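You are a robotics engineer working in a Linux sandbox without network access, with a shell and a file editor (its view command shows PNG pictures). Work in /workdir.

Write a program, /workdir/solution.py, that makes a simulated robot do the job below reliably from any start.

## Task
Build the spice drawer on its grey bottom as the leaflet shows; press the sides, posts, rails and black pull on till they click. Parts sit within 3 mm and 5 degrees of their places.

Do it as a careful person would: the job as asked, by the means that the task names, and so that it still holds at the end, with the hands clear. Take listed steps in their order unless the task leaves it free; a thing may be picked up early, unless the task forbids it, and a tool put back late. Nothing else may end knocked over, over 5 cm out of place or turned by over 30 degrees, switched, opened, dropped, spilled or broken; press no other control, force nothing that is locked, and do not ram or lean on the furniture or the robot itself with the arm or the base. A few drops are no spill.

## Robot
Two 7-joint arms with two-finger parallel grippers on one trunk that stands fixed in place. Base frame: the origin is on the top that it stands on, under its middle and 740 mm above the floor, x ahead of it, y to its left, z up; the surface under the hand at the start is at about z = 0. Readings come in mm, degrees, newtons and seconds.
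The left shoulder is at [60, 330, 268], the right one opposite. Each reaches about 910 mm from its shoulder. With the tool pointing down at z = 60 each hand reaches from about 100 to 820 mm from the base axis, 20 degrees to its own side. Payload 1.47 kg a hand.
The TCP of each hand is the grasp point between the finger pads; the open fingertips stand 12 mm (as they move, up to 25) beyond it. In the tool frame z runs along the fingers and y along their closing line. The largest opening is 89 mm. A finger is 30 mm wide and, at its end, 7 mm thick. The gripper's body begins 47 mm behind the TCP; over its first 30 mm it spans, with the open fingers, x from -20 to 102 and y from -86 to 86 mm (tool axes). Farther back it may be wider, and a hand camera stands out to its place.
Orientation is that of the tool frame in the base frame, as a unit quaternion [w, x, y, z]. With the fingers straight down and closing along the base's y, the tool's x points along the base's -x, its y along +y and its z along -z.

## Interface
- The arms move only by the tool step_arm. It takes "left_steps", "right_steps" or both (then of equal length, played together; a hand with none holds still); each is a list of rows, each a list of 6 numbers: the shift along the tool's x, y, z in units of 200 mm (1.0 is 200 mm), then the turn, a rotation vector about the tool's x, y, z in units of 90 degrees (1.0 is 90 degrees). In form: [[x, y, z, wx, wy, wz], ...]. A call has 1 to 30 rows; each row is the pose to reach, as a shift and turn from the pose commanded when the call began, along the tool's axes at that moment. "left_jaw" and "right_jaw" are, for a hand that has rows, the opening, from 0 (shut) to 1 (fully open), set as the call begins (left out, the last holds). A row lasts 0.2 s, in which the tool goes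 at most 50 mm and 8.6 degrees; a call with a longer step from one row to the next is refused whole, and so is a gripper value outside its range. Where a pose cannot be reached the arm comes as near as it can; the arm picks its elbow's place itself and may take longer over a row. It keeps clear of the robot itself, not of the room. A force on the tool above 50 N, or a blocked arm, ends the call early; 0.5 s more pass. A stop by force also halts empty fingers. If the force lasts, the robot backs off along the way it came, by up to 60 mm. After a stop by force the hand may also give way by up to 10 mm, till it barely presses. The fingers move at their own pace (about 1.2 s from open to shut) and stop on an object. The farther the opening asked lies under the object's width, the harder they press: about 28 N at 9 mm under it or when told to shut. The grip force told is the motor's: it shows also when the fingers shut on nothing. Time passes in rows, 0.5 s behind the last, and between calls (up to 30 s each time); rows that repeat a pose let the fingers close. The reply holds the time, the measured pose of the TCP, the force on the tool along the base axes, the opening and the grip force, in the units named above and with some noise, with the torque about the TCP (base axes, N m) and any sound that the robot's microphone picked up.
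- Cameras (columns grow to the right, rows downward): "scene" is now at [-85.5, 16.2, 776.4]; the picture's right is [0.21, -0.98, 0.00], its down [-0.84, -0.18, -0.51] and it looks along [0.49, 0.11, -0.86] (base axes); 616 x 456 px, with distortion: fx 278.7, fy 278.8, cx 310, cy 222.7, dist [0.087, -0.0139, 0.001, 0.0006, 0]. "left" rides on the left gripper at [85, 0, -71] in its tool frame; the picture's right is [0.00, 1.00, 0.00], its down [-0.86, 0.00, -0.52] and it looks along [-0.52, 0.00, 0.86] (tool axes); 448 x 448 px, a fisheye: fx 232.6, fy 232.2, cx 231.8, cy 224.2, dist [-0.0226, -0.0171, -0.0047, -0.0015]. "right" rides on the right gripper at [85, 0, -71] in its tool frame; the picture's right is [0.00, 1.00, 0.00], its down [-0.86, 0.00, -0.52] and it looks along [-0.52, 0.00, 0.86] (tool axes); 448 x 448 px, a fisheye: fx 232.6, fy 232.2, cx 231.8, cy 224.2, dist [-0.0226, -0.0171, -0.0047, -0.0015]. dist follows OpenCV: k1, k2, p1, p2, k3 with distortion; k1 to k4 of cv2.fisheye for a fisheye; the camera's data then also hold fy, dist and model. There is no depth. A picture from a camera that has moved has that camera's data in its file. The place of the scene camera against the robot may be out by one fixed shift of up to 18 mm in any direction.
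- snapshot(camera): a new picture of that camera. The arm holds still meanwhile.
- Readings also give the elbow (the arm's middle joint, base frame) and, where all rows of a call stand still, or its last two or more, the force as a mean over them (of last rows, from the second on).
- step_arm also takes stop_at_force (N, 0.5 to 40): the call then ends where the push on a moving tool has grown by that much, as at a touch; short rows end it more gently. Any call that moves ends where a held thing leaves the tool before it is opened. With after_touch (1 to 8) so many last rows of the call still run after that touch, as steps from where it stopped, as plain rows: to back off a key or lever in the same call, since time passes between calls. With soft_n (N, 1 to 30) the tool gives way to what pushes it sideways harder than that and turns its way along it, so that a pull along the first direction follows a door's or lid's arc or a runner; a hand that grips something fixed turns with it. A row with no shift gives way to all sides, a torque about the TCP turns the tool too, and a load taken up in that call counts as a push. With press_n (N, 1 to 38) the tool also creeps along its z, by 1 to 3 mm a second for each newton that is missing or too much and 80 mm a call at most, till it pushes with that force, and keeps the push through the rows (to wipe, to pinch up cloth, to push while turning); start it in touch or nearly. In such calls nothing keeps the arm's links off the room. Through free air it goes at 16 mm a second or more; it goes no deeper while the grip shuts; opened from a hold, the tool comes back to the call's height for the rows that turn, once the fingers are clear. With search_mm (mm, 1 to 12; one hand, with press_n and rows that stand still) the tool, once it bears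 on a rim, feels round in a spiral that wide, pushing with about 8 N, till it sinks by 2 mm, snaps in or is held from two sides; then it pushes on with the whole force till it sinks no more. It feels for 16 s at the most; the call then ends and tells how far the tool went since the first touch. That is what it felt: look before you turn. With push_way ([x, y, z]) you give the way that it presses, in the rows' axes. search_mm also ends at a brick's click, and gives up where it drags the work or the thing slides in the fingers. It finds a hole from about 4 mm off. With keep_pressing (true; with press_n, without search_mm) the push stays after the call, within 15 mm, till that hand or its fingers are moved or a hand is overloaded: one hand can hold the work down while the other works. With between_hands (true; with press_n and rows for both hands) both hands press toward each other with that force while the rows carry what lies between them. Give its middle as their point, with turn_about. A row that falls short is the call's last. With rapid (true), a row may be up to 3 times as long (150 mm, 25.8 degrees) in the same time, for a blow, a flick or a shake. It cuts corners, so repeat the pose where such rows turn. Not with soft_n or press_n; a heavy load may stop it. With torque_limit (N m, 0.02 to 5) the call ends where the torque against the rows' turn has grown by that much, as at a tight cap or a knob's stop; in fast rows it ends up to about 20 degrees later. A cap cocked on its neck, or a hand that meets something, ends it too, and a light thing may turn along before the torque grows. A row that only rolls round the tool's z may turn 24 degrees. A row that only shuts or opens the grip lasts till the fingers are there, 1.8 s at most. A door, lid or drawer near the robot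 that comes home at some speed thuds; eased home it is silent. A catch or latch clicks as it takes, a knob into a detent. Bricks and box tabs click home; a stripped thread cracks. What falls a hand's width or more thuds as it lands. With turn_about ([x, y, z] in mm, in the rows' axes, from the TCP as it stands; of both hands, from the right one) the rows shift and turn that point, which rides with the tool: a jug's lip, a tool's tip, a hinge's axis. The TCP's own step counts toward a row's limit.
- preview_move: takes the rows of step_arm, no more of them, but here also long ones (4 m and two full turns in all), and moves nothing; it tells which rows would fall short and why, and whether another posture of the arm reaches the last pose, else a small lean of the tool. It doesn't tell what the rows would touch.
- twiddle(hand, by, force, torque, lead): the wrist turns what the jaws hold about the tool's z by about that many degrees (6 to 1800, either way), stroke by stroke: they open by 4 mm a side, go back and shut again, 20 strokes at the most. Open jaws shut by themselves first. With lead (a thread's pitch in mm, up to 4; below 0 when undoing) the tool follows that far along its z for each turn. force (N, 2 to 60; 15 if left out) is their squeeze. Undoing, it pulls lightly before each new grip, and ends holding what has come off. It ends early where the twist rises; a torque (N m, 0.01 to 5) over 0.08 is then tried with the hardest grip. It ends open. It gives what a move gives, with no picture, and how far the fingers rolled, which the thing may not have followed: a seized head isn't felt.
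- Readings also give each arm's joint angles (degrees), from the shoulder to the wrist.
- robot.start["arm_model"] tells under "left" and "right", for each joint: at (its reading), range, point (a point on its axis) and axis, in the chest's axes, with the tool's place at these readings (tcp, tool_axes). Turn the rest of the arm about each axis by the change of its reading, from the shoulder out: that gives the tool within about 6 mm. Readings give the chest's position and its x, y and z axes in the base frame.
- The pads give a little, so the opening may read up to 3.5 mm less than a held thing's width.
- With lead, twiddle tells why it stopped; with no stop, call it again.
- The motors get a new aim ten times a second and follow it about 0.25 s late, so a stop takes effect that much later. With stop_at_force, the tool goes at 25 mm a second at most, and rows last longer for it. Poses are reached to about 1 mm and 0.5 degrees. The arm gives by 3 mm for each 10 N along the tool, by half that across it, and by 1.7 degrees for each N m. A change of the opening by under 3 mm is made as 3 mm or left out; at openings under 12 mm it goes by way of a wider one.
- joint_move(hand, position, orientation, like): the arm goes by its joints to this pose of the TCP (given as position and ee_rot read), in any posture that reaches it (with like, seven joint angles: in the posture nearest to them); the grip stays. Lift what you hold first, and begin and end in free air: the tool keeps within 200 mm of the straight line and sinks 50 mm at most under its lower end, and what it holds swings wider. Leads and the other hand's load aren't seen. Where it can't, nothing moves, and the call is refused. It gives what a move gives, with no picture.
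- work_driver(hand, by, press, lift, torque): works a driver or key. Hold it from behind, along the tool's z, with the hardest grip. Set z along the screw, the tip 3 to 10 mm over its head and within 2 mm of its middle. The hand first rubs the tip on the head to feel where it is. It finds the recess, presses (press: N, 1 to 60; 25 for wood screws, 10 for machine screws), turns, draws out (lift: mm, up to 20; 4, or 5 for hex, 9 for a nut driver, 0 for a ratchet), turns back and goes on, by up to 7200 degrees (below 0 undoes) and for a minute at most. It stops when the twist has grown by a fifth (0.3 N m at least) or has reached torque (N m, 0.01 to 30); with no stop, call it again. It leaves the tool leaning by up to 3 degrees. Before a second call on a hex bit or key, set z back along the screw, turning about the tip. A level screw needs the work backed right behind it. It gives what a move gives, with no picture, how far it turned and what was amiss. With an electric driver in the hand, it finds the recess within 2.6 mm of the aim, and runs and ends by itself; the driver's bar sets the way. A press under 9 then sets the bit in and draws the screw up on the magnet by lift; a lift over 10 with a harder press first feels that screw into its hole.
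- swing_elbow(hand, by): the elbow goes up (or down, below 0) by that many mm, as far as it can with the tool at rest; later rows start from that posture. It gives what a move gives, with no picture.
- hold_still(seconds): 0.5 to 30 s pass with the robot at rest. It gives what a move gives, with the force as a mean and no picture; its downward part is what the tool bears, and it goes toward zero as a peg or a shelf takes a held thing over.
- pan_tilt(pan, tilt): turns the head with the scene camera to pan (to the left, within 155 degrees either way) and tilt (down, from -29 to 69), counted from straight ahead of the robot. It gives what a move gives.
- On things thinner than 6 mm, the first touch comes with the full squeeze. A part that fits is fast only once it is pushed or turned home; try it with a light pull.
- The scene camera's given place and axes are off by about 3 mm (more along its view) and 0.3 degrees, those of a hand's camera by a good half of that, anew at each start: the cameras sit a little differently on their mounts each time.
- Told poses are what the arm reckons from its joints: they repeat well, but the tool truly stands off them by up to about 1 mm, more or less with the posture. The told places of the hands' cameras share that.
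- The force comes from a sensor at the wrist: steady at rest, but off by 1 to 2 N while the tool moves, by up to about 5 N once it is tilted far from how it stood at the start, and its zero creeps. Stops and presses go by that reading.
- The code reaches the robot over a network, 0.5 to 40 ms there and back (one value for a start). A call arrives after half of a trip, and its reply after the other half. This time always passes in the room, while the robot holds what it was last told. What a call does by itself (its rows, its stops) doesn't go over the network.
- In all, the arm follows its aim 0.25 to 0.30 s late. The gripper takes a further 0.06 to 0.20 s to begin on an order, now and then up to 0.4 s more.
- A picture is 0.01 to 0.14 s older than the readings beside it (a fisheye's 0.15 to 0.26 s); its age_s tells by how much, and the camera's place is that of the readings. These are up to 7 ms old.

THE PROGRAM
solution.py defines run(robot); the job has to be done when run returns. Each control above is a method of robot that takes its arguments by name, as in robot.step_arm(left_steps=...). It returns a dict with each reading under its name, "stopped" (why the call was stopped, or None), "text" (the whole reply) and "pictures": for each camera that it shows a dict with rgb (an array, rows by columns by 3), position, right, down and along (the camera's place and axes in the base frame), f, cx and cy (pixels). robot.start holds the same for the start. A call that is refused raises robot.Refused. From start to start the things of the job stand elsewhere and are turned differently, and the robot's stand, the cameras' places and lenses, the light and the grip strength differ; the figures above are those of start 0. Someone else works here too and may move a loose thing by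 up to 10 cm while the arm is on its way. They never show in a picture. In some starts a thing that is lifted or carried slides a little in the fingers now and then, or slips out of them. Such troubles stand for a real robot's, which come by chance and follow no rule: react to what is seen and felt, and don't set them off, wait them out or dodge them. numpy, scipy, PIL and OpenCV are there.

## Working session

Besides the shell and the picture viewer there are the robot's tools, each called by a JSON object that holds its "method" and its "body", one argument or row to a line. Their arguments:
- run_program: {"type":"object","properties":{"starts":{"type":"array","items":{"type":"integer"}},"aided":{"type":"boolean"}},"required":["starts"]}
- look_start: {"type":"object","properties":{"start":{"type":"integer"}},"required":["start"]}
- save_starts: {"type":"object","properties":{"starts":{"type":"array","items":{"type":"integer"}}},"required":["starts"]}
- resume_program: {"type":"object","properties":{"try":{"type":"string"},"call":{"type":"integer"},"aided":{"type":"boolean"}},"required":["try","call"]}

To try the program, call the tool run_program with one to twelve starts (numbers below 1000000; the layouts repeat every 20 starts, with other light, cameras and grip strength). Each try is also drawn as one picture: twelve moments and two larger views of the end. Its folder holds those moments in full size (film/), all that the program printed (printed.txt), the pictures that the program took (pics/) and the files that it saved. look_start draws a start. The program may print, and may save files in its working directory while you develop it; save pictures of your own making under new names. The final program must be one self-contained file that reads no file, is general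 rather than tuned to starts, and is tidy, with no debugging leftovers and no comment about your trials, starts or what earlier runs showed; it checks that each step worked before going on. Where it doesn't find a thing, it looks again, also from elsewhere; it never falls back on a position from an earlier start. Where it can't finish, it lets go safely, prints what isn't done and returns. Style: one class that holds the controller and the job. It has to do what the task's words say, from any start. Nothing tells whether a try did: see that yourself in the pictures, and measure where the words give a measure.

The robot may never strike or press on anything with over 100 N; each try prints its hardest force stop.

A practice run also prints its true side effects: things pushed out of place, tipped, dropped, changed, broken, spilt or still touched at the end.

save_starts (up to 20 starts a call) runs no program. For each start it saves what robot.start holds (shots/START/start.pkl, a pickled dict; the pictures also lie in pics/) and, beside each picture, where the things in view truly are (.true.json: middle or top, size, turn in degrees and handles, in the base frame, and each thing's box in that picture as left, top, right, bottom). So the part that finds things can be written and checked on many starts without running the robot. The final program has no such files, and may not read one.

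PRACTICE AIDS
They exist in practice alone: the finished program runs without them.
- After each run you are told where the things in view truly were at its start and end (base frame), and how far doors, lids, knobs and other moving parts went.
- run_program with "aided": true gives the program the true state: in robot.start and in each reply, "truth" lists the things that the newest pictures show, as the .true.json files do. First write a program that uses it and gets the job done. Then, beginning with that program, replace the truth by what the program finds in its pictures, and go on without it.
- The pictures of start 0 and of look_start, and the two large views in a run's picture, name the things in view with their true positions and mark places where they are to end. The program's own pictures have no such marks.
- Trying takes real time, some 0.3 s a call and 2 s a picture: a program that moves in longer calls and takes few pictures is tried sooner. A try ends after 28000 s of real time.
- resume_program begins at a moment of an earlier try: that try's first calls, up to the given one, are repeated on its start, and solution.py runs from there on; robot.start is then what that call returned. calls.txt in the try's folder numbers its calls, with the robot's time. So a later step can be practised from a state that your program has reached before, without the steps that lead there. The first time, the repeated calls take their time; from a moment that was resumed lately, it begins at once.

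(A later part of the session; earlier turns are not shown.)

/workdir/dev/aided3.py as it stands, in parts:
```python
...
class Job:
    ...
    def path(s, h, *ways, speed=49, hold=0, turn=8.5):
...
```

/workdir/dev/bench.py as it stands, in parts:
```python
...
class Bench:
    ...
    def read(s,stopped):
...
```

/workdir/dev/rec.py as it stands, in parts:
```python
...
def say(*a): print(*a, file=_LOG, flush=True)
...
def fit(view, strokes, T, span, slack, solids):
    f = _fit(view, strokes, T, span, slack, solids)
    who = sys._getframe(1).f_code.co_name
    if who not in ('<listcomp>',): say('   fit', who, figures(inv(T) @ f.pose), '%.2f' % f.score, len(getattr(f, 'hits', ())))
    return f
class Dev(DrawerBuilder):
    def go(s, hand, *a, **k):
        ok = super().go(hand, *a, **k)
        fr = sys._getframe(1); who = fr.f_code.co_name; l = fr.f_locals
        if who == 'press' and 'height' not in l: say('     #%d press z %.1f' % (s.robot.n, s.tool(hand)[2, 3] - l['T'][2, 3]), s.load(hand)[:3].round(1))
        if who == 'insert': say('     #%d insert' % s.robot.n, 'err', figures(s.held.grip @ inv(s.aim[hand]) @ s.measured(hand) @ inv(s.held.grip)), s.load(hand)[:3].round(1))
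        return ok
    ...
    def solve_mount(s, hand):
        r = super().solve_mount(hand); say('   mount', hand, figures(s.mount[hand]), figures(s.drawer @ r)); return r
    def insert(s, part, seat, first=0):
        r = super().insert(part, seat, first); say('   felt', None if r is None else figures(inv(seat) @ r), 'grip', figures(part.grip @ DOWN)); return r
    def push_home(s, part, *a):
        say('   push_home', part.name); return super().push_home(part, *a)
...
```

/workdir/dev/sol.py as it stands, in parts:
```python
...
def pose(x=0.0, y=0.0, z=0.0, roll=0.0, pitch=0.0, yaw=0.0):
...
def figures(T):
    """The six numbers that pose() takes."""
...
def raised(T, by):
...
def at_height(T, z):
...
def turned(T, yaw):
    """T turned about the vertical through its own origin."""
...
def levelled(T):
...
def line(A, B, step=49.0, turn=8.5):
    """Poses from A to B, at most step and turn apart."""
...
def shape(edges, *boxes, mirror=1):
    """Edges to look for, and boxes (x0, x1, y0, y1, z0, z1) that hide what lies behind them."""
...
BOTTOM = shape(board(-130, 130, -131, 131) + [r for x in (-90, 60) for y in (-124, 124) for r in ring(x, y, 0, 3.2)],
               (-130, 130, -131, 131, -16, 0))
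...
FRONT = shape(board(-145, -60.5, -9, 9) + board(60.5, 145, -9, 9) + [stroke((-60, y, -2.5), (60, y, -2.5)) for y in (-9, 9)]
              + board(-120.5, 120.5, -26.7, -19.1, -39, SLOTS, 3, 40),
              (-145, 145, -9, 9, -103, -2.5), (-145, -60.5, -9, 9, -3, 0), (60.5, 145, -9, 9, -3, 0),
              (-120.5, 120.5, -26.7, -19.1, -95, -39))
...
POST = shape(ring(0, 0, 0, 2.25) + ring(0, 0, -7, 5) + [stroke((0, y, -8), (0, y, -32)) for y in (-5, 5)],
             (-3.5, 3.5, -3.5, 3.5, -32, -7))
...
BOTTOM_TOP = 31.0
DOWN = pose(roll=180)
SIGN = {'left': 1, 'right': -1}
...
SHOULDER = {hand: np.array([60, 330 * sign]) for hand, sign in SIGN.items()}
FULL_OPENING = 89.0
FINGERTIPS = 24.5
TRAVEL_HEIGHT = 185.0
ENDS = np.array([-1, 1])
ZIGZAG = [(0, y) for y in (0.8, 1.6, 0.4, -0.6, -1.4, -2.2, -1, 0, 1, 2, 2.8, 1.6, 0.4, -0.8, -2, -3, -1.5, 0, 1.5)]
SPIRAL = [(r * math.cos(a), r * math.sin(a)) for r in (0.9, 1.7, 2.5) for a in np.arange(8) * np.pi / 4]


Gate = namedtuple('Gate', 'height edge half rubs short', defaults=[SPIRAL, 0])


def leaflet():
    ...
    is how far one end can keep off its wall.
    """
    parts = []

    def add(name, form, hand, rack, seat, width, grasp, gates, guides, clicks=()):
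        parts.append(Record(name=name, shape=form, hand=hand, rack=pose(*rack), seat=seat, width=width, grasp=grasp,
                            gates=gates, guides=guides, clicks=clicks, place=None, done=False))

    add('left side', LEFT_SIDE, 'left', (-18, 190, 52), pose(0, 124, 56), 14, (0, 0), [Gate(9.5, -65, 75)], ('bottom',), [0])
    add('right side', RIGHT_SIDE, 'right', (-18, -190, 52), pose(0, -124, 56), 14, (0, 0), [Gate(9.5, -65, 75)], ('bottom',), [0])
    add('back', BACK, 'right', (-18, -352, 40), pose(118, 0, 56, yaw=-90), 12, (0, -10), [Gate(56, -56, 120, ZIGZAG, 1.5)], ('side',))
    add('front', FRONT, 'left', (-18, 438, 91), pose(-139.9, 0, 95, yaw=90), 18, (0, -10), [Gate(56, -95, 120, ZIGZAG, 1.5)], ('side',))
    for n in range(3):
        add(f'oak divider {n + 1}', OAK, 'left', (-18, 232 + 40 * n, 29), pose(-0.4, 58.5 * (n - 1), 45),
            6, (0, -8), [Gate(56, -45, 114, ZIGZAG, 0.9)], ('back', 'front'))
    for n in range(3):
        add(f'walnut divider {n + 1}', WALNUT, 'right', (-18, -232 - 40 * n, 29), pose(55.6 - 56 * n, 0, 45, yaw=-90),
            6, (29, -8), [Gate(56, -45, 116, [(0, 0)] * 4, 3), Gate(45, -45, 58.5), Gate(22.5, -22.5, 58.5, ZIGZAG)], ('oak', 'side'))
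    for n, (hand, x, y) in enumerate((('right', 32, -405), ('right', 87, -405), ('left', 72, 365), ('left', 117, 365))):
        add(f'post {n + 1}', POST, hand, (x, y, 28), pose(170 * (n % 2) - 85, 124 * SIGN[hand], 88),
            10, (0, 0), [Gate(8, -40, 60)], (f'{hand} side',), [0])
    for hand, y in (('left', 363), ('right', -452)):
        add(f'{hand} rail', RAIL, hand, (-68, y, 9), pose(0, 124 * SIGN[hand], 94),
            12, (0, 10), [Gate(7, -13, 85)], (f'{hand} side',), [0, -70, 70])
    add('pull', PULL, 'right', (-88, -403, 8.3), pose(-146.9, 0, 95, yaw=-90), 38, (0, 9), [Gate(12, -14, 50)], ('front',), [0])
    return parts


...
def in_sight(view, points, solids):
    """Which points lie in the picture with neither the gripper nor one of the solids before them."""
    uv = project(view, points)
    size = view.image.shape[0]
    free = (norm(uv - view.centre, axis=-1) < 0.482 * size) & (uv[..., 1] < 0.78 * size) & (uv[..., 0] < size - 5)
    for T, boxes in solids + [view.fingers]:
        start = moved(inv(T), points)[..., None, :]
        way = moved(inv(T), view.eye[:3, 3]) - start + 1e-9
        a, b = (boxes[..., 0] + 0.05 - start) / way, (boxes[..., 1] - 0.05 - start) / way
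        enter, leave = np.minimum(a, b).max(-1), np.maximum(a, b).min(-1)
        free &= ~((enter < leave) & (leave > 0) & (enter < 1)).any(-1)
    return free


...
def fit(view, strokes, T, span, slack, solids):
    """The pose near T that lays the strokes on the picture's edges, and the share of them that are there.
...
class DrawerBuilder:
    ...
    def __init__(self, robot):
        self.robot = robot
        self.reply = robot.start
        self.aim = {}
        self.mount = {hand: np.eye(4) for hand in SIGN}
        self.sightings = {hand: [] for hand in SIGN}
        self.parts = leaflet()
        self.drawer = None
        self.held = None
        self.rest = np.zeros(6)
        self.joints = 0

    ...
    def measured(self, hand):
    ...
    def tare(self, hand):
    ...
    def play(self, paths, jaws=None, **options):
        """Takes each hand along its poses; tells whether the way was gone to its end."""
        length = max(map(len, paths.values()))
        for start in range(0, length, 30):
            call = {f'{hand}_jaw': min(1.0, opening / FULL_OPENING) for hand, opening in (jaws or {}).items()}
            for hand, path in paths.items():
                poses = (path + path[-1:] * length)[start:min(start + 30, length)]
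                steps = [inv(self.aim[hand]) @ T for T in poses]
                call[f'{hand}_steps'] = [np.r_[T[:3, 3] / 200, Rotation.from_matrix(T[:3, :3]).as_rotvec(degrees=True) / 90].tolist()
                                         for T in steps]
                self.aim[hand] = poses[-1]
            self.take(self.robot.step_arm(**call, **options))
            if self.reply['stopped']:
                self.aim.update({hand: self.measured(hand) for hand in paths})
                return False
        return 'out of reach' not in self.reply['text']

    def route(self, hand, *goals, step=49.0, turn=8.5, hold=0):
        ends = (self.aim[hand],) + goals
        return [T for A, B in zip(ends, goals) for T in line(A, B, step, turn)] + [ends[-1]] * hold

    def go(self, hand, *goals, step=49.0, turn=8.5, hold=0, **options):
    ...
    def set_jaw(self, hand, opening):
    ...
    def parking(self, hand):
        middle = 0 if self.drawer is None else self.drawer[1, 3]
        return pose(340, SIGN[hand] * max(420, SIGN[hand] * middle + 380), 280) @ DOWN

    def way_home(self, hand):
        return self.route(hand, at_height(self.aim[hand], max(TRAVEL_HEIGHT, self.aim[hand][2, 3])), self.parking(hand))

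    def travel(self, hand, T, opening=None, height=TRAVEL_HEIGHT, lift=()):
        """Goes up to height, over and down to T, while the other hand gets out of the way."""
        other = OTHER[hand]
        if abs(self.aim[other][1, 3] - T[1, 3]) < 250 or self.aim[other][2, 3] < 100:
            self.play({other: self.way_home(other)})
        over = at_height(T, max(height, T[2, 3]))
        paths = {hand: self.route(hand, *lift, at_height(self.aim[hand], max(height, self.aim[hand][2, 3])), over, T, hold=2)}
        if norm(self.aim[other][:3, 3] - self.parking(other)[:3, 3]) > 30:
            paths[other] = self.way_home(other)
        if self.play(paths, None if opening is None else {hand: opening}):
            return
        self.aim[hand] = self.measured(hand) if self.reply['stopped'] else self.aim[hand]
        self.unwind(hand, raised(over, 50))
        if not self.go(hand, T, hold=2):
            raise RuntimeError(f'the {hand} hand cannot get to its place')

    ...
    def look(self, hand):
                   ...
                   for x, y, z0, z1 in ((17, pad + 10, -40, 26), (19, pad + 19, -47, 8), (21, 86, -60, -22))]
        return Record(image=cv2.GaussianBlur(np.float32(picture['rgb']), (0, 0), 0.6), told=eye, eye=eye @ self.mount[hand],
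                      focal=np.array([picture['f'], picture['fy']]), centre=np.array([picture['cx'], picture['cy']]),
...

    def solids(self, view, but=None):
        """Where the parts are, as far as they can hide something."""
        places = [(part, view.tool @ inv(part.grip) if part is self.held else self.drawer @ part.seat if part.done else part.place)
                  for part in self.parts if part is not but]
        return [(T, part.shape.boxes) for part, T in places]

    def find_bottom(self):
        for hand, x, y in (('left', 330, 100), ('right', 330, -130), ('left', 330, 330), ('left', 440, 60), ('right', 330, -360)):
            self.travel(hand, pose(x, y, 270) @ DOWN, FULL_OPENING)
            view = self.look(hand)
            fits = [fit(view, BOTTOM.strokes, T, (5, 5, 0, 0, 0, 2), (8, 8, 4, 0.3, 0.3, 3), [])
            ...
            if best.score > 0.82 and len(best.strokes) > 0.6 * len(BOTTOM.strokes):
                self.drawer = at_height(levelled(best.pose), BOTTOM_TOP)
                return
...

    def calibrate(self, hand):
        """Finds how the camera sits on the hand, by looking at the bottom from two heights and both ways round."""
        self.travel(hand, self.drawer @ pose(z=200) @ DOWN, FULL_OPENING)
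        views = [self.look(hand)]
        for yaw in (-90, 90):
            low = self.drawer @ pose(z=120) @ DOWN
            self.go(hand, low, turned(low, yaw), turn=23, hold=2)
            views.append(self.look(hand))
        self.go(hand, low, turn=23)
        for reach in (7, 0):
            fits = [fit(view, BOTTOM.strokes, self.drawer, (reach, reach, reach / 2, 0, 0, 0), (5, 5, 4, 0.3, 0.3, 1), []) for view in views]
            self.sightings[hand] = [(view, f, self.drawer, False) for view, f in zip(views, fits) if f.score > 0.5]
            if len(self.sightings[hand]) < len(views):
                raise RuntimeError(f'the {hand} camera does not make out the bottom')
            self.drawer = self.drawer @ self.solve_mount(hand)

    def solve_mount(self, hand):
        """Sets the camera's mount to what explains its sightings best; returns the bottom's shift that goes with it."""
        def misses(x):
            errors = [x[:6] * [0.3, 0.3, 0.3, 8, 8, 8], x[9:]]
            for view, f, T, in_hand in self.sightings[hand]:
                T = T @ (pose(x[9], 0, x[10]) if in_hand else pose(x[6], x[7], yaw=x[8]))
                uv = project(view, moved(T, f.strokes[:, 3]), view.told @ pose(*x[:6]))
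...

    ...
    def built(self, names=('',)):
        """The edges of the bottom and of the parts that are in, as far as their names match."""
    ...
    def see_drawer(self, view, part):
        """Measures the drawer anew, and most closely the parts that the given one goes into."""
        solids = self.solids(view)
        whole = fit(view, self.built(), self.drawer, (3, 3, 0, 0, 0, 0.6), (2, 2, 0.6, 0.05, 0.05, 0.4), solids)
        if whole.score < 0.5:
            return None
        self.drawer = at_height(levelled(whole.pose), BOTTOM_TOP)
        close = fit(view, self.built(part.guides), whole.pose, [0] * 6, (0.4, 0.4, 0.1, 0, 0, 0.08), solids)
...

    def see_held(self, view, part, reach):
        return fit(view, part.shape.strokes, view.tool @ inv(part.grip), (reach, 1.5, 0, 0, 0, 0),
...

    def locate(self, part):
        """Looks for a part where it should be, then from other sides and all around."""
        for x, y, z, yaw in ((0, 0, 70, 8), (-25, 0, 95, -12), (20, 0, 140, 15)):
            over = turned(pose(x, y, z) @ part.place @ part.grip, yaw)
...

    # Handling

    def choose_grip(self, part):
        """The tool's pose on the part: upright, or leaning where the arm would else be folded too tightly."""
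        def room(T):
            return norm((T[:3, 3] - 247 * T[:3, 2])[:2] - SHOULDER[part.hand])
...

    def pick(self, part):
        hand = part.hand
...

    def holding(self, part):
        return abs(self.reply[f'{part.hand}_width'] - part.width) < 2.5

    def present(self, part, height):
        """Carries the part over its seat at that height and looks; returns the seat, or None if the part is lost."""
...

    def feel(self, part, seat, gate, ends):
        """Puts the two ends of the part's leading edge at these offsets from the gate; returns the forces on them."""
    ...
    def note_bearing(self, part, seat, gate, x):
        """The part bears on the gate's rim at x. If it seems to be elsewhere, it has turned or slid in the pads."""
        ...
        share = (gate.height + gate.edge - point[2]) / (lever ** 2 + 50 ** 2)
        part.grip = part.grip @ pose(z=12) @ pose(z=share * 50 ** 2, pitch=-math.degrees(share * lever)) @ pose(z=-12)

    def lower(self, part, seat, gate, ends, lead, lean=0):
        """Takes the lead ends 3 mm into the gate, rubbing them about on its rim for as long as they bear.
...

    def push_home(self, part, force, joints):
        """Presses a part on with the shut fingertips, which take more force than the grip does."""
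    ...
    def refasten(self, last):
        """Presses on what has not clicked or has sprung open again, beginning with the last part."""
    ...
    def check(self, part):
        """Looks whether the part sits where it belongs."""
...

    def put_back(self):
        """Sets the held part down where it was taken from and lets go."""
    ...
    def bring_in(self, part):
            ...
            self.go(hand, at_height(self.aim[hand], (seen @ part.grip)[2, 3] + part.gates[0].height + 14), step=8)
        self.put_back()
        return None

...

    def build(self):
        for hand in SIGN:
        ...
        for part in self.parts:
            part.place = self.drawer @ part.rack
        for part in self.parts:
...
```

```bash
cd /workdir; cp dev/sol.py dev/sol_v2.py; python - <<'E'
s=open('dev/sol.py').read()
def cut(a,b,new):
    global s
    i=s.index(a); j=s.index(b,i); s=s[:i]+new+s[j:]
def rep(a,b,n=1):
    global s
    assert s.count(a)>=1,a
    s=s.replace(a,b)
rep('''SPIRAL = [(r * math.cos(a), r * math.sin(a)) for r in (0.9, 1.7, 2.5) for a in np.arange(8) * np.pi / 4]


Gate = namedtuple('Gate', 'height edge half rubs short', defaults=[SPIRAL, 0])
''','''LENGTHWISE = [(x, 0) for x in (0.6, -0.6, 1.2, -1.2, 0.3, -0.3, 1.8, -1.8, 0.9, -0.9, 2.4, -2.4)]
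RINGS = [(0, 0)] + [(r * math.cos(a), r * math.sin(a)) for r, n in ((1.4, 6), (2.7, 10)) for a in np.arange(n) * 2 * np.pi / n]

Gate = namedtuple('Gate', 'height edge half rubs short', defaults=[0, 0, RINGS, 0])
''')
rep('Gate(9.5, -65, 75)','Gate(9.5)'); rep('Gate(8, -40, 60)','Gate(8)'); rep('Gate(7, -13, 85)','Gate(7)'); rep('Gate(12, -14, 50)','Gate(12)')
rep('Gate(45, -45, 58.5)','Gate(45, -45, 58.5, LENGTHWISE)'); rep('[(0, 0)] * 4, 3)','[(0, 0)] * 5, 3)')
rep('        self.drawer = None\n','        self.drawer = {}\n')
rep('''                self.aim.update({hand: self.measured(hand) for hand in paths})
''','''                self.aim.update({hand: self.stopping_place(hand, [origin[hand]] + path) for hand, path in paths.items()})
''')
rep('''        length = max(map(len, paths.values()))
''','''        length, origin = max(map(len, paths.values())), dict(self.aim)
''')
rep('''    def route(''','''    def stopping_place(self, hand, path):
        """Where a stop has left the hand's aim: on its path after a touch, else where the tool is."""
        tool = self.measured(hand)
        way = [path[0]] + [T for A, B in zip(path, path[1:]) for T in line(A, B, 0.2, 0.2)]
        nearest = min(way, key=lambda T: norm(T[:3, 3] - tool[:3, 3]))
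        return nearest if "row's line" in self.reply['stopped'] else tool

    def route(''')
rep("middle = 0 if self.drawer is None else self.drawer[1, 3]","middle = self.drawer[hand][1, 3] if self.drawer else 0")
rep("height=TRAVEL_HEIGHT, lift=()):","height=TRAVEL_HEIGHT):"); rep("self.route(hand, *lift, at_height","self.route(hand, at_height")
rep("        self.aim[hand] = self.measured(hand) if self.reply['stopped'] else self.aim[hand]\n","")
rep("return Record(image=cv2","return Record(hand=hand, image=cv2")
rep("view.tool @ inv(part.grip) if part is self.held else self.drawer @ part.seat if part.done else part.place)\n                  for part in self.parts if part is not but]","view.tool @ inv(part.grip) if part is self.held else part.place) for part in self.parts if part is not but]")
rep("self.drawer = at_height(levelled(best.pose), BOTTOM_TOP)","self.drawer = dict.fromkeys(SIGN, at_height(levelled(best.pose), BOTTOM_TOP))")
cut('    def calibrate(','    def solve_mount(','''    def calibrate(self, hand):
        """Finds how the camera sits on the hand, by looking at the bottom from two heights and both ways round.

        The arms do not quite agree on where things are, so each keeps its own place of the drawer.
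        """
        drawer = self.drawer[hand]
        self.travel(hand, drawer @ pose(z=200) @ DOWN, FULL_OPENING)
        views = [self.look(hand)]
        low = drawer @ pose(z=120) @ DOWN
        for yaw in (-90, 90):
            self.go(hand, low, turned(low, yaw), turn=23, hold=2)
            views.append(self.look(hand))
        self.go(hand, low, turn=23)
        for reach in (7, 0):
            fits = [fit(view, BOTTOM.strokes, drawer, (reach, reach, reach / 2, 0, 0, 0), (5, 5, 4, 0.3, 0.3, 1), []) for view in views]
            self.sightings[hand] = [(view, f, drawer, False) for view, f in zip(views, fits) if f.score > 0.5]
            if len(self.sightings[hand]) < len(views):
                raise RuntimeError(f'the {hand} camera does not make out the bottom')
            drawer = drawer @ self.solve_mount(hand)
        self.drawer[hand] = drawer

''')
rep("whole = fit(view, self.built(), self.drawer, (3,","whole = fit(view, self.built(), self.drawer[view.hand], (3,")
rep("self.drawer = at_height(levelled(whole.pose), BOTTOM_TOP)","self.drawer[view.hand] = at_height(levelled(whole.pose), BOTTOM_TOP)")
cut('    def see_held(','    def locate(','''    def well_held(self, view, part):
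        """Looks whether the part still lies in the fingers as it was gripped, and notes a shift along it."""
        def attempt(sink, tilt, span, slack):
            T = view.tool @ pose(z=PAD_MIDDLE + sink, pitch=tilt) @ pose(z=-PAD_MIDDLE) @ inv(part.grip)
            return fit(view, part.shape.strokes, T, span, slack, [(T, part.shape.boxes)])

        if not self.holding(part):
            return False
        kept = attempt(0, 0, (2, 1.5, 0, 0, 0, 0), (1.5, 0.7, 0.3, 0, 0.1, 0.2))
        slid = max((attempt(sink, tilt, (10, 1, 3, 0, 1.5, 0), (8, 0.7, 3, 0, 2, 0.2)) for sink in (0, 6, 12) for tilt in (-3, 0, 3)),
                   key=lambda f: f.score)
        if part.shape is POST:
            return True
        if slid.score > kept.score + 0.15:
            x, _, z, _, pitch, _ = figures(part.grip @ inv(view.tool) @ slid.pose)
            part.grip = pose(-x) @ part.grip
            return abs(z) < 2 and abs(pitch) < 1
        if len(self.sightings[view.hand]) == 3 and kept.score > 0.6:
            self.sightings[view.hand].append((view, kept, view.tool @ inv(part.grip), True))
            self.solve_mount(view.hand)
        return kept.score > 0.45

''')
rep("FINGERTIPS = 24.5\n","FINGERTIPS = 24.5\nPAD_MIDDLE = 12.0\n")
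rep("part.grip @ pose(z=12) @ pose(z=share * 50 ** 2, pitch=-math.degrees(share * lever)) @ pose(z=-12)","part.grip @ pose(z=PAD_MIDDLE + share * 50 ** 2, pitch=-math.degrees(share * lever)) @ pose(z=-PAD_MIDDLE)")
rep("for x, y, z, yaw in ((0, 0, 70, 8), (-25","for x, y, z, yaw in ((-60 * (part.shape is POST), 0, 70, 8), (-25")
rep("    # Handling\n",'''    # Handling

    def seat(self, part):
        return self.drawer[part.hand] @ part.seat
''')
s=s.replace("self.drawer @ part.seat","self.seat(part)")
cut('    def present(','    def feel(','''    def safe_height(self, part):
        """The height at which the hand carries the part well clear of everything."""
        tops = [p.place[2, 3] for p in self.parts if p.done]
        return max(tops + [BOTTOM_TOP + 56]) + 35 - part.shape.boxes[:, 2].min() + part.grip[2, 3]

    def present(self, part, height):
        """Carries the part over its seat at that height and looks; returns the seat, or None if the part has slipped."""
        hand = part.hand
        aside = 20 if part.seat[1, 3] < -100 or part.shape is FRONT else -20
        for shift, rise, yaw in ((aside, 26, 6), (-aside / 2, 45, -8), (aside, 80, 12)):
            rise += part.gates[0].height + 8 * (part.shape is FRONT)
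            self.travel(hand, turned(raised(self.seat(part) @ pose(y=shift) @ part.grip, rise), yaw), height=height)
            height = 0
            view = self.look(hand)
            if not self.well_held(view, part):
                return None
            seat = self.see_drawer(view, part)
            if seat is not None:
                return seat
        raise RuntimeError('the drawer is not to be made out')

''')
cut('    def lower(','    def push_home(','''    def lower(self, part, seat, gate, ends, lead, creep=0):
        """Takes the lead ends 3 mm into the gate, rubbing them about on its rim for as long as they bear.

        The part gives way to what guides it. With each rub it also creeps endwise, till it meets a wall.
        """
        give = np.array([0.25, 0.2 + gate.half / 300, 0.15 + gate.half / 200])
        start, rubs, step = ends.mean(0), iter(gate.rubs), 2.2
        ends[lead, 1:] = start[1], -1.1
        while True:
            forces = self.feel(part, seat, gate, ends)
            _, across, up = forces[lead].sum(0)
            ends[:, 0] += give[0] * forces[:, 0].sum()
            ends[:, 1] += give[1] * (forces[:, 1] - forces[:, 1].clip(-0.25, 0.25))
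            if up > max(0.7 / give[2], abs(across)):
                rub = next(rubs, None)
                if rub is None:
                    return False
                self.note_bearing(part, seat, gate, np.clip(forces[lead, 2] @ ENDS[lead] / up, -1, 1) * gate.half)
                ends[:, 0] = np.clip(ends[:, 0] + creep, -2.2, 2.2) if creep else start[0] + rub[0]
                ends[lead, 1:], step = (start[1] + rub[1], -1.1), 1.1
            elif ends[lead[0], 2] > -3:
                ends[lead, 2] -= step
            else:
                return True

    def feel_through(self, part, seat, gate, first):
        """Works the part past a gate; returns the seat as it was felt, or None if the way in was not found.

        Between two walls, the first end goes in short of its wall and is then slid toward it to make room for the other.
        """
        outward = ENDS[first]
        ends = np.array([[-outward * gate.short, 0, 6.0]] * 2)
        if not self.lower(part, seat, gate, ends, [first] if gate.short else [0, 1]):
            return None
        if gate.short:
            ends[:, 0] = outward * 0.1
            if not self.lower(part, seat, gate, ends, [1 - first], outward * 0.45):
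                return None
            ends[:, 0] -= np.clip(ends[:, 0], *sorted((0, outward * 0.5)))
        return seat @ pose(*ends.mean(0)[:2], yaw=math.degrees(ENDS @ ends[:, 1] / (2 * gate.half)))

    def peck(self, part, seat, gate):
        """Presses the part down here and there till the chamfers of its pegs find their holes."""
        hand = part.hand
        for rub in gate.rubs:
            T = seat @ pose(*rub, gate.height) @ part.grip
            self.go(hand, raised(self.aim[hand], max(0, T[2, 3] + 1.5 - self.aim[hand][2, 3])), raised(T, 1.5))
            if self.press(hand, T, 10, reach=5) < -3:
                return pose(*(self.tool(hand) - seat @ part.grip)[:2, 3]) @ seat
        return None

    def insert(self, part, seat, first):
        """Brings the part down to just over its seat; returns the seat as it was felt, or None if it does not go."""
        hand, gate = part.hand, part.gates[0]
        clear = raised(seat @ pose(y=2.5 * (part.shape is FRONT)) @ part.grip, gate.height)
        self.go(hand, raised(clear, 14), raised(clear, 4), hold=2)
        self.tare(hand)
        edge = inv(part.grip) @ pose(z=gate.edge)
        seat = seat @ pose(*figures(inv(self.measured(hand) @ edge) @ self.aim[hand] @ edge) * [0.6, 0.6, 0, 0, 0, 0.6])
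        if part.clicks:
            return self.peck(part, seat, gate)
        for gate, below in zip(part.gates, [g.height for g in part.gates[1:]] + [0]):
            seat = self.feel_through(part, seat, gate, first)
            if seat is None or not self.go(hand, raised(seat @ part.grip, below + 2.5), step=5, stop_at_force=9):
                return None
        return seat

    def press(self, hand, T, limit, joints=math.inf, reach=34):
        """Presses down at T, harder and harder; returns the height over T that the tool got to, and ends pressing lightly.

        It stops at the force limit, a step after that many joints are closed, at the reach, or when the grip slips.
        The arm gives outward as it presses, so it is aimed inward by as much.
        """
        inward = SHOULDER[hand] - T[:2, 3]
        inward *= 0.19 / norm(inward)
        trim, force, depth = np.zeros(2), 0.0, -0.5
        while force < limit - 1 and (depth < reach or force > 3):
            more = min(4 + force, 7, limit - force)
            limit = limit if self.joints < joints else 0
            depth += more / 1.9
            if not self.go(hand, pose(*inward * (force + more * min(1, 0.3 + force / 3)) + trim, -depth) @ T, step=1.9):
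                break
            load = self.load(hand)
            if force > 12 and load[2] < force + 0.2 * more - 0.5 or depth > 34:
                break
            trim, force = trim + 0.08 * load[:2], max(load[2], 0.0)
        height = self.tool(hand)[2, 3]
        if force > 5:
            self.go(hand, pose(*inward * 4 + trim / 2) @ at_height(T, height - 2), step=4)
        return height - T[2, 3]

''')
cut('    def put_back(','    def build(','''    def set_down(self, part):
        """Stands the held part in its rack, where it rights itself between the loosened fingers."""
        hand = part.hand
        T = part.place @ part.grip
        near = norm((self.aim[hand] - T)[:2, 3]) < 30
        self.travel(hand, raised(T, 25 if near else 60), height=0 if near else self.safe_height(part) + 25)
        self.go(hand, raised(T, -10), step=5, stop_at_force=9)
        self.set_jaw(hand, part.width + 6)

    def bring_in(self, part):
        """Takes the gripped part from its rack to just over its seat; returns the seat, or None if it does not get there."""
        hand = part.hand
        self.go(hand, raised(self.aim[hand], 16), step=8)
        if not self.well_held(self.look(hand), part):
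            return None
        for first, height in ((1, self.safe_height(part)), (0, 0)):
            seen = self.present(part, height)
            if seen is None:
                return None
            seat = self.insert(part, seen, first)
            if seat is not None:
                return seat
            self.go(hand, at_height(self.aim[hand], (seen @ part.grip)[2, 3] + part.gates[0].height + 14), step=8)
        return None

    def fit_part(self, part):
        hand = part.hand
        for _ in range(6):
            if self.held and self.holding(part):
                self.set_down(part)
            else:
                self.held = None
                self.reach_for(part)
            seat = self.bring_in(part) if self.grip(part) else None
            if seat is not None:
                break
        else:
            raise RuntimeError(f'the {part.name} does not go in')
        self.go(hand, raised(seat @ part.grip, 1.5))
        self.press(hand, raised(seat @ part.grip, 0.5), *((25, self.joints + 1) if part.clicks else (5,)))
        self.set_jaw(hand, part.width + 14)
        self.held, part.place, part.done = None, seat, True
        self.go(hand, raised(self.aim[hand], 40))
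        if not (self.refasten(part) and self.check(part)):
            part.done = False
            raise RuntimeError(f'the {part.name} does not sit right')
        print(f'{part.name}: in')

''')
cut('    def pick(','    def holding(','''    def reach_for(self, part):
        part.grip = self.choose_grip(part)
        self.locate(part)
        self.go(part.hand, raised(part.place @ part.grip, 27), jaws={part.hand: part.width + 16})

    def grip(self, part):
        """Brings the open fingers down over the part and shuts them; tells whether they have got it."""
        hand = part.hand
        part.grip = self.choose_grip(part)
        T = part.place @ part.grip
        if self.go(hand, T, step=5, stop_at_force=8):
            self.set_jaw(hand, 0)
        self.held = part if self.holding(part) else None
        if self.held:
            slip = figures(inv(part.place) @ pose(*self.tool(hand)[:3, 3] - T[:3, 3]) @ part.place)
            part.grip = pose(slip[0], 0, slip[2]) @ part.grip
        else:
            self.set_jaw(hand, part.width + 16)
            self.go(hand, raised(T, 40))
        return self.held is part

''')
rep("part.place = self.drawer @ part.rack","part.place = self.drawer[part.hand] @ part.rack")
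rep("                self.put_back()\n","                self.set_down(self.held)\n                self.set_jaw(self.held.hand, self.held.width + 16)\n")
open('dev/sol.py','w').write(s)

r=open('dev/rec.py').read()
r=r.replace("if who not in ('<listcomp>',): say(","if who not in ('<listcomp>', 'attempt', 'find_bottom', 'calibrate'): say(")
r=r.replace("figures(s.drawer @ r)); return r","); return r")
r=r.replace("    def push_home(s, part, *a):",'''    def well_held(s, view, part):
        N = view.tool @ inv(part.grip); got = {}
        def tr(fr, ev, arg):
            if ev == 'return' and fr.f_code.co_name == 'well_held': got.update(fr.f_locals)
        sys.setprofile(tr); ok = super().well_held(view, part); sys.setprofile(None)
        if 'slid' in got: say('   held #%d' % s.robot.n, ok, 'kept %.2f' % got['kept'].score, figures(inv(N) @ got['kept'].pose)[:2], 'slid %.2f' % got['slid'].score, figures(inv(N) @ got['slid'].pose)[[0, 2, 4]])
        else: say('   held: LOST')
        return ok
    def set_down(s, part):
        say('   SET DOWN #%d' % s.robot.n); super().set_down(part)
    def push_home(s, part, *a):''')
r=r.replace("say('     #%d press z %.1f' % (s.robot.n, s.tool(hand)[2, 3] - l['T'][2, 3]), s.load(hand)[:3].round(1))","say('     #%d press' % s.robot.n, (s.tool(hand) - l['T'])[:3, 3].round(1), s.load(hand)[:3].round(1))")
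open('dev/rec.py','w').write(r)
E
grep -n "self.drawer" dev/sol.py | cut -c1-170; cat dev/sol.py dev/rec.py > solution.py; python -c "import solution"; rm -f dev.txt
```

```text
283:        self.drawer = {}
357:        middle = self.drawer[hand][1, 3] if self.drawer else 0
405:                self.drawer = dict.fromkeys(SIGN, at_height(levelled(best.pose), BOTTOM_TOP))
414:        drawer = self.drawer[hand]
428:        self.drawer[hand] = drawer
454:        whole = fit(view, self.built(), self.drawer[view.hand], (3, 3, 0, 0, 0, 0.6), (2, 2, 0.6, 0.05, 0.05, 0.4), solids)
457:        self.drawer[view.hand] = at_height(levelled(whole.pose), BOTTOM_TOP)
501:        return self.drawer[part.hand] @ part.seat
757:            part.place = self.drawer[part.hand] @ part.rack
```

```bash
cd /workdir; python - <<'E'
s=open('dev/sol.py').read()
s=s.replace("(boxes[..., 0] + 0.05 - start) / way, (boxes[..., 1] - 0.05 - start) / way","(boxes[..., 0] + 0.9 - start) / way, (boxes[..., 1] - 0.9 - start) / way")
a=s.index("    def solids(");b=s.index("    def find_bottom(")
s=s[:a]+'''    def solids(self, view, but=None):
        """Where the parts are, as far as they can hide something."""
        def place(part):
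            if part is self.held:
                return view.tool @ inv(part.grip)
            return self.drawer[view.hand] @ part.seat if part.done else part.place

        return [(place(part), part.shape.boxes) for part in self.parts if part is not but]

'''+s[b:]
open('dev/sol.py','w').write(s)
E
cat dev/sol.py dev/rec.py > solution.py; python -c "import solution"; rm -f dev.txt
cat > dev/log.sh <<'E'
#!/bin/bash
# dev/log.sh FROM [TO] [RUN]
d=${3:-$(ls -d /workdir/runs/* | tail -1)}
sed -n "/^$1/,/^${2:-zzz}/p" $d/dev.txt | sed -E 's/ +/ /g; s/\[ /[/g; s/ \]/]/g; s/-0\. /0 /g; s/0\. /0 /g'
E
chmod +x dev/log.sh
```

```text
(no output)
```

{"method": "run_program", "body": {
  "starts": [23]
}}

```text
start 23: the program ran to its end; ended at 576 s after 504 calls; force stops 0; side effects: none; picture: runs/017_start23/film.png
truly, at the start (base frame, mm): drawer back middle [355.0, -232.0, 43.0], turned 0.0 degrees; oak drawer front middle [355.0, 549.0, 71.0], turned 180.0 degrees; oak divider middle [355.0, 352.0, 38.0], turned 0.0 degrees; oak divider middle [355.0, 392.0, 38.0], turned 0.0 degrees; oak divider middle [355.0, 432.0, 38.0], turned 0.0 degrees; walnut divider middle [355.0, -112.0, 38.0], turned 0.0 degrees; walnut divider middle [355.0, -152.0, 38.0], turned 0.0 degrees; walnut divider middle [355.0, -192.0, 38.0], turned 0.0 degrees; left drawer side middle [355.0, 310.0, 50.0], turned -90.0 degrees; right drawer side middle [355.0, -70.0, 50.0], turned -90.0 degrees; rail post middle [445.0, 485.0, 39.0], turned -90.0 degrees; rail post middle [490.0, 485.0, 39.0], turned -90.0 degrees; rail post middle [405.0, -285.0, 39.0], turned -90.0 degrees; rail post middle [460.0, -285.0, 39.0], turned -90.0 degrees; gallery rail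 middle [305.0, 483.0, 34.0], turned -90.0 degrees; gallery rail middle [305.0, -332.0, 34.0], turned -90.0 degrees
truly, at the end (base frame, mm): drawer back middle [491.0, 121.0, 59.0], turned -90.0 degrees; oak drawer front middle [242.0, 121.0, 74.0], turned -90.0 degrees; oak divider middle [372.0, 62.0, 54.0], turned 0.0 degrees; oak divider middle [373.0, 121.0, 54.0], turned 0.0 degrees; oak divider middle [373.0, 179.0, 54.0], turned 0.0 degrees; walnut divider middle [429.0, 121.0, 54.0], turned -90.0 degrees; walnut divider middle [350.0, -110.0, 44.0], turned -14.0 degrees; walnut divider middle [373.0, 121.0, 54.0], turned -90.0 degrees; left drawer side middle [373.0, 244.0, 54.0], turned -90.0 degrees; right drawer side middle [373.0, -4.0, 54.0], turned -90.0 degrees; rail post middle [445.0, 485.0, 39.0], turned -90.0 degrees; rail post middle [405.0, -285.0, 39.0], turned -90.0 degrees; rail post middle [460.0, -285.0, 39.0], turned -90.0 degrees; gallery rail middle [305.0, 483.0, 34.0], turned -90.0 degrees; gallery rail middle [305.0, -332.0, 34.0], turned -90.0 degrees; edge pull middle [285.0, -283.0, 32.0], turned 0.0 degrees
left side: in
right side: in
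back: in
front: in
oak divider 1: in
oak divider 2: in
oak divider 3: in
walnut divider 1: in
walnut divider 2: in
Stopped: the walnut divider 3 does not go in.
Not done: walnut divider 3, post 1, post 2, post 3, post 4, left rail, right rail, pull
```

```bash
cd /workdir; dev/log.sh "left side" | grep -v "fit see_drawer" | head -120
```

```text
left side 36.6 #20
 fit <genexpr> [0.1 0.15 -0.04 0 0 -0.02] 0.80 78
 mount left [1.36 -1.08 0.36 -0.15 -0.29 -0.11]
 held #27 True kept 0.84 [0.17 0.52] slid 0.84 [0.16 0.44 0.1]
 held #29 True kept 0.83 [0.15 0.31] slid 0.85 [0.11 0.16 -0.09]
 #30 insert err [-0.4 0.4 0.17 0.11 0.11 -0.04] [0 0 -3.5]
 #32 press [-0.3 0.4 -1.1] [-0.1 -0.4 0.4]
 #33 press [-0.1 0.5 -3.2] [-0.1 -0.8 0.3]
 #34 press [-0.1 0.4 -5.5] [0 -0.4 0.]
 felt [0.1 0.2 0 0 0 0.02] grip [-0.64 0 0.54 0 0 0.]
 #36 press [0 0 0.2] [-2. -0.7 6.8]
 #37 press [-0.1 0.1 0.2] [-0.2 -2.7 10.6]
 heard snap 55.1
 #38 press [-0.1 -0.4 -0.9] [-2.1 -2.8 18.1]
 #39 press [-0.1 -0.4 -0.9] [-2.5 -2. 23.8]
 fit check [-0.03 -0.93 0.34 0 0.09 -0.03] 0.91 78
right side 61.3 #44
 fit <genexpr> [0.36 -0.58 -0.1 0 0 -0.03] 0.81 78
 mount right [1.13 0.82 0.41 0.03 0.36 0.01]
 held #51 True kept 0.80 [-0.29 -0.23] slid 0.82 [-0.29 1.68 0.59]
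 held #53 True kept 0.75 [0.23 0.03] slid 0.81 [0.23 2.05 0.95]
 #54 insert err [-0.18 0.17 -0.31 0 0.11 0.17] [0 0.4 0.3]
 #56 press [-0.1 -0.2 -0.5] [-0.5 1.9 2.2]
 #57 press [-0.2 -0.1 -0.7] [-1.6 0.6 9.9]
 #60 press [-0.6 -0.4 -0.8] [-4. -0.1 2.8]
 #61 press [-0.8 -0.4 -0.9] [-2.7 -0.4 8.4]
 #62 press [-0.9 -0.3 -1.] [-3.5 -1.3 10.9]
 #65 press [-0.4 -1. -0.6] [0 -1.7 2.8]
 #66 press [-0.4 -0.9 -0.7] [-0.3 -2.7 9.4]
 #69 press [0.1 -0.8 -0.6] [0.9 -2.8 1.4]
 #70 press [-0.1 -0.8 -0.8] [0.2 -3.2 8.7]
 #71 press [-0.1 -1.1 -0.8] [1.7 -1.5 7.7]
 #72 press [-0.1 -0.9 -0.9] [-1.3 -2.7 12.5]
 #75 press [0.3 0 -0.6] [3. -0.3 3.1]
 #76 press [0.3 -0.2 -0.7] [2.4 0.4 8.2]
 #77 press [0.2 -0.2 -0.7] [1.6 -0.3 10.8]
 #80 press [-0.4 0.1 -0.8] [1.3 1.7 3.3]
 #81 press [-0.5 0 -1.] [-0.3 1.2 9.5]
 #84 press [-1.5 0.2 -0.8] [-1.3 1.9 3.6]
 #85 press [-1.4 0 -1.] [-1.2 1.7 9.6]
 #88 press [-2.4 -0.5 -0.8] [-5. -0.1 5.2]
 #89 press [-2.6 -0.8 -1.] [-3.7 -0.5 11.1]
 #92 press [-1.7 -1.8 -0.6] [-3.7 -2. 5.5]
 #93 press [-1.8 -2. -0.7] [-3.5 -1.3 8.4]
 #94 press [-1.9 -2. -0.7] [-2.4 -1.3 10.1]
 #97 press [-0.6 -2.3 -0.4] [-2. -3.5 3.8]
 #98 press [-0.7 -2.4 -0.5] [-2.4 -3.2 8.6]
 #99 press [-0.7 -2.3 -0.5] [-3. -3.6 10.9]
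 #102 press [-0.1 -1.6 -0.5] [1.7 -3.1 2.7]
 #103 press [-0.3 -1.6 -0.7] [0.4 -3.7 10.3]
 #106 press [0.6 -1.1 -0.5] [3.4 -0.8 1.8]
 #107 press [0.6 -1.1 -0.7] [2. -1.5 8.2]
 #108 press [0.6 -1.2 -0.7] [0.7 -1. 10.5]
 #111 press [1.1 -0.5 -0.1] [4.1 0 2.]
 #112 press [1.3 -0.6 -0.6] [4.4 0.2 6.9]
 #113 press [1.4 -0.5 -0.9] [2.9 -1.1 11.9]
 #116 press [0.7 0.6 -0.4] [2.5 0.9 3.]
 #117 press [0.8 0.4 -0.6] [3.1 1.1 9.]
 #120 press [-0.7 1.3 -0.1] [2.8 2.6 1.5]
 #121 press [-0.5 1.3 -0.6] [0.2 1.9 8.]
 #122 press [-0.5 1.3 -0.6] [1.2 1.6 10.1]
 #125 press [-2. 1.2 -0.7] [-0.5 3.2 1.7]
 #126 press [-1.9 1.4 -0.9] [-2. 1.4 9.2]
 #129 press [-2.9 0.4 -0.6] [-2.8 1.4 4.1]
 #130 press [-3. 0.2 -0.7] [-2.3 1.6 9.7]
 felt None grip [-0.28 0 -0.1 0 0 0.]
 held #134 False kept 0.52 [-0.1 0.56] slid 0.83 [-0.03 -5.22 0.57]
 SET DOWN #134
 STOP stopped in row 14 (right hand): the force on the tool changed by as much as was asked; the commanded pose now lies on the row's line, as far along as the tool got
 held #141 True kept 0.78 [0.22 0.04] slid 0.80 [0.27 2.54 1.08]
 held #143 True kept 0.70 [0.02 -0.32] slid 0.78 [0.14 -3.68 -0.47]
 #144 insert err [-0.96 -1.05 -0.22 0.11 0 -0.02] [-0.2 -0.5 -0.5]
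 #146 press [-0.7 -1.2 -2.1] [0.2 0.3 0.3]
 #147 press [-0.9 -1.3 -3.9] [0.1 0.3 0.5]
 #148 press [-1. -1.3 -5.9] [0 0.4 0.2]
 felt [-0.46 -0.65 0 0 0 0.01] grip [-0.38 0 -0.2 0 0 0.]
 #150 press [-0.1 -0.3 0.9] [0.7 2.5 5.9]
 #151 press [-0.2 -0.6 0.7] [1.2 2.7 12.5]
 heard snap 168.1
 #152 press [0.1 0.3 -0.2] [1.3 3.5 18.2]
 #153 press [0.1 0.4 -0.3] [0 2.4 25.3]
 fit check [0.13 0.01 0.08 0 0.02 0.] 0.76 78
back 174.5 #158
 fit <genexpr> [1.24 0.5 0.06 0 0 0.08] 0.70 62
 held #165 True kept 0.78 [0.48 -0.06] slid 0.82 [-0.01 0.02 1.3]
 held #167 True kept 0.72 [0.29 -0.84] slid 0.76 [-0.04 -2.15 -1.06]
 #168 insert err [1.25 -1.38 0.37 0 -0.16 0.05] [-0.3 0.6 2.6]
 #169 g56 aim -1.5 0.0 0.0 6.0 -1.1 | is -0.1 -1.4 -1.1 6.2 -0.3 | F 0.2 0.3 0.3 0.2 0.2
 #170 g56 aim -1.5 0.0 0.0 6.0 -3.3 | is -0.1 -0.9 -0.6 5.7 -3.8 | F 0.5 0.1 0.5 0.1 -0.1
 heard pop 190.5
 #171 g56 aim 0.1 0.1 0.2 -1.1 -3.3 | is 1.0 -1.6 -0.5 -0.7 -3.4 | F -0.3 0.5 1.6 0.6 0.6
 heard snap 191.3
 #172 g56 aim 0.0 0.2 1.0 -3.3 -3.3 | is 0.8 -0.6 -0.9 -2.7 -3.0 | F -0.4 1.6 1.2 0.6 -0.1
 #173 insert err [0.78 -1.64 0.57 -0.24 -0.08 -0.02] [0.8 0.3 -0.1]
 felt [-0.92 2.11 0 0 0 0.08] grip [-0.71 0 -10.66 0 0 0.]
 #175 press [-1.7 -0.8 -0.5] [0.4 -0.4 0.5]
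 #176 press [-1.6 -0.8 -0.5] [-0.9 -2.1 4.6]
 fit check [0.14 -0.1 -0.07 0 0.39 -0.08] 0.91 62
front 200.3 #180
 fit <genexpr> [-0.05 0.67 -0.07 0 0 -0.05] 0.71 126
 held #187 True kept 0.86 [0.13 0.28] slid 0.86 [0.11 -0.18 -0.04]
 held #189 True kept 0.84 [1.17 -0.82] slid 0.83 [1.2 0.41 0.38]
 #190 insert err [1.47 -0.12 -1.74 -0.16 -0.32 0.1] [0.6 -0.5 -4.]
 #191 g56 aim -1.5 0.0 0.0 6.0 -1.1 | is -0.2 -0.1 0.2 3.6 -1.8 | F 0.2 0.4 0.1 0.1 -0.1
 #192 g56 aim -1.5 0.1 0.0 6.0 -3.3 | is 0.0 0.3 0.3 3.0 -4.4 | F 0.2 -0.0 0.0 0.3 0.1
 #193 g56 aim 0.1 0.0 0.0 -1.1 -3.3 | is 0.6 -0.3 -0.4 -3.0 -4.7 | F -0.0 0.6 0.1 0.1 0.3
 heard pop 218.5
 #194 g56 aim 0.1 0.2 0.0 -3.3 -3.3 | is 0.7 -0.1 -0.1 -4.8 -4.8 | F -0.5 0.2 0.0 -0.0 0.3
 heard snap 221.2
 #195 insert err [0.57 0.01 -1.54 0 0 0.05] [0.2 0.1 0.5]
 felt [-1.24 0.34 0 0 0 -0.11] grip [-0.5 0 -9.33 0 0 0.]
 #197 press [-0.2 0.7 -1.] [-0.2 -1.3 6.6]
 fit check [0.73 -0.03 0.12 0 0.11 0.04] 0.85 128
oak divider 1 228.4 #202
 fit <genexpr> [0.87 -0.21 -0.04 0 0 -0.01] 0.84 52
 held #209 True kept 0.83 [0.35 0.06] slid 0.86 [-0.02 1.37 2.24]
 held #211 True kept 0.80 [0.55 -0.14] slid 0.83 [0.46 1.43 1.79]
 #212 insert err [0.02 1.85 -1.49 0.23 -0.23 -0.02] [-0.1 0 4.5]
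 #213 g56 aim -0.9 0.0 0.0 6.0 -1.1 | is -0.9 1.2 1.1 4.3 -2.1 | F -0.1 0.1 0.1 0.1 0.1
 #214 g56 aim -0.9 0.0 0.0 6.0 -3.3 | is -1.0 0.9 0.8 3.6 -4.6 | F 0.0 0.2 0.1 0.2 -0.1
```

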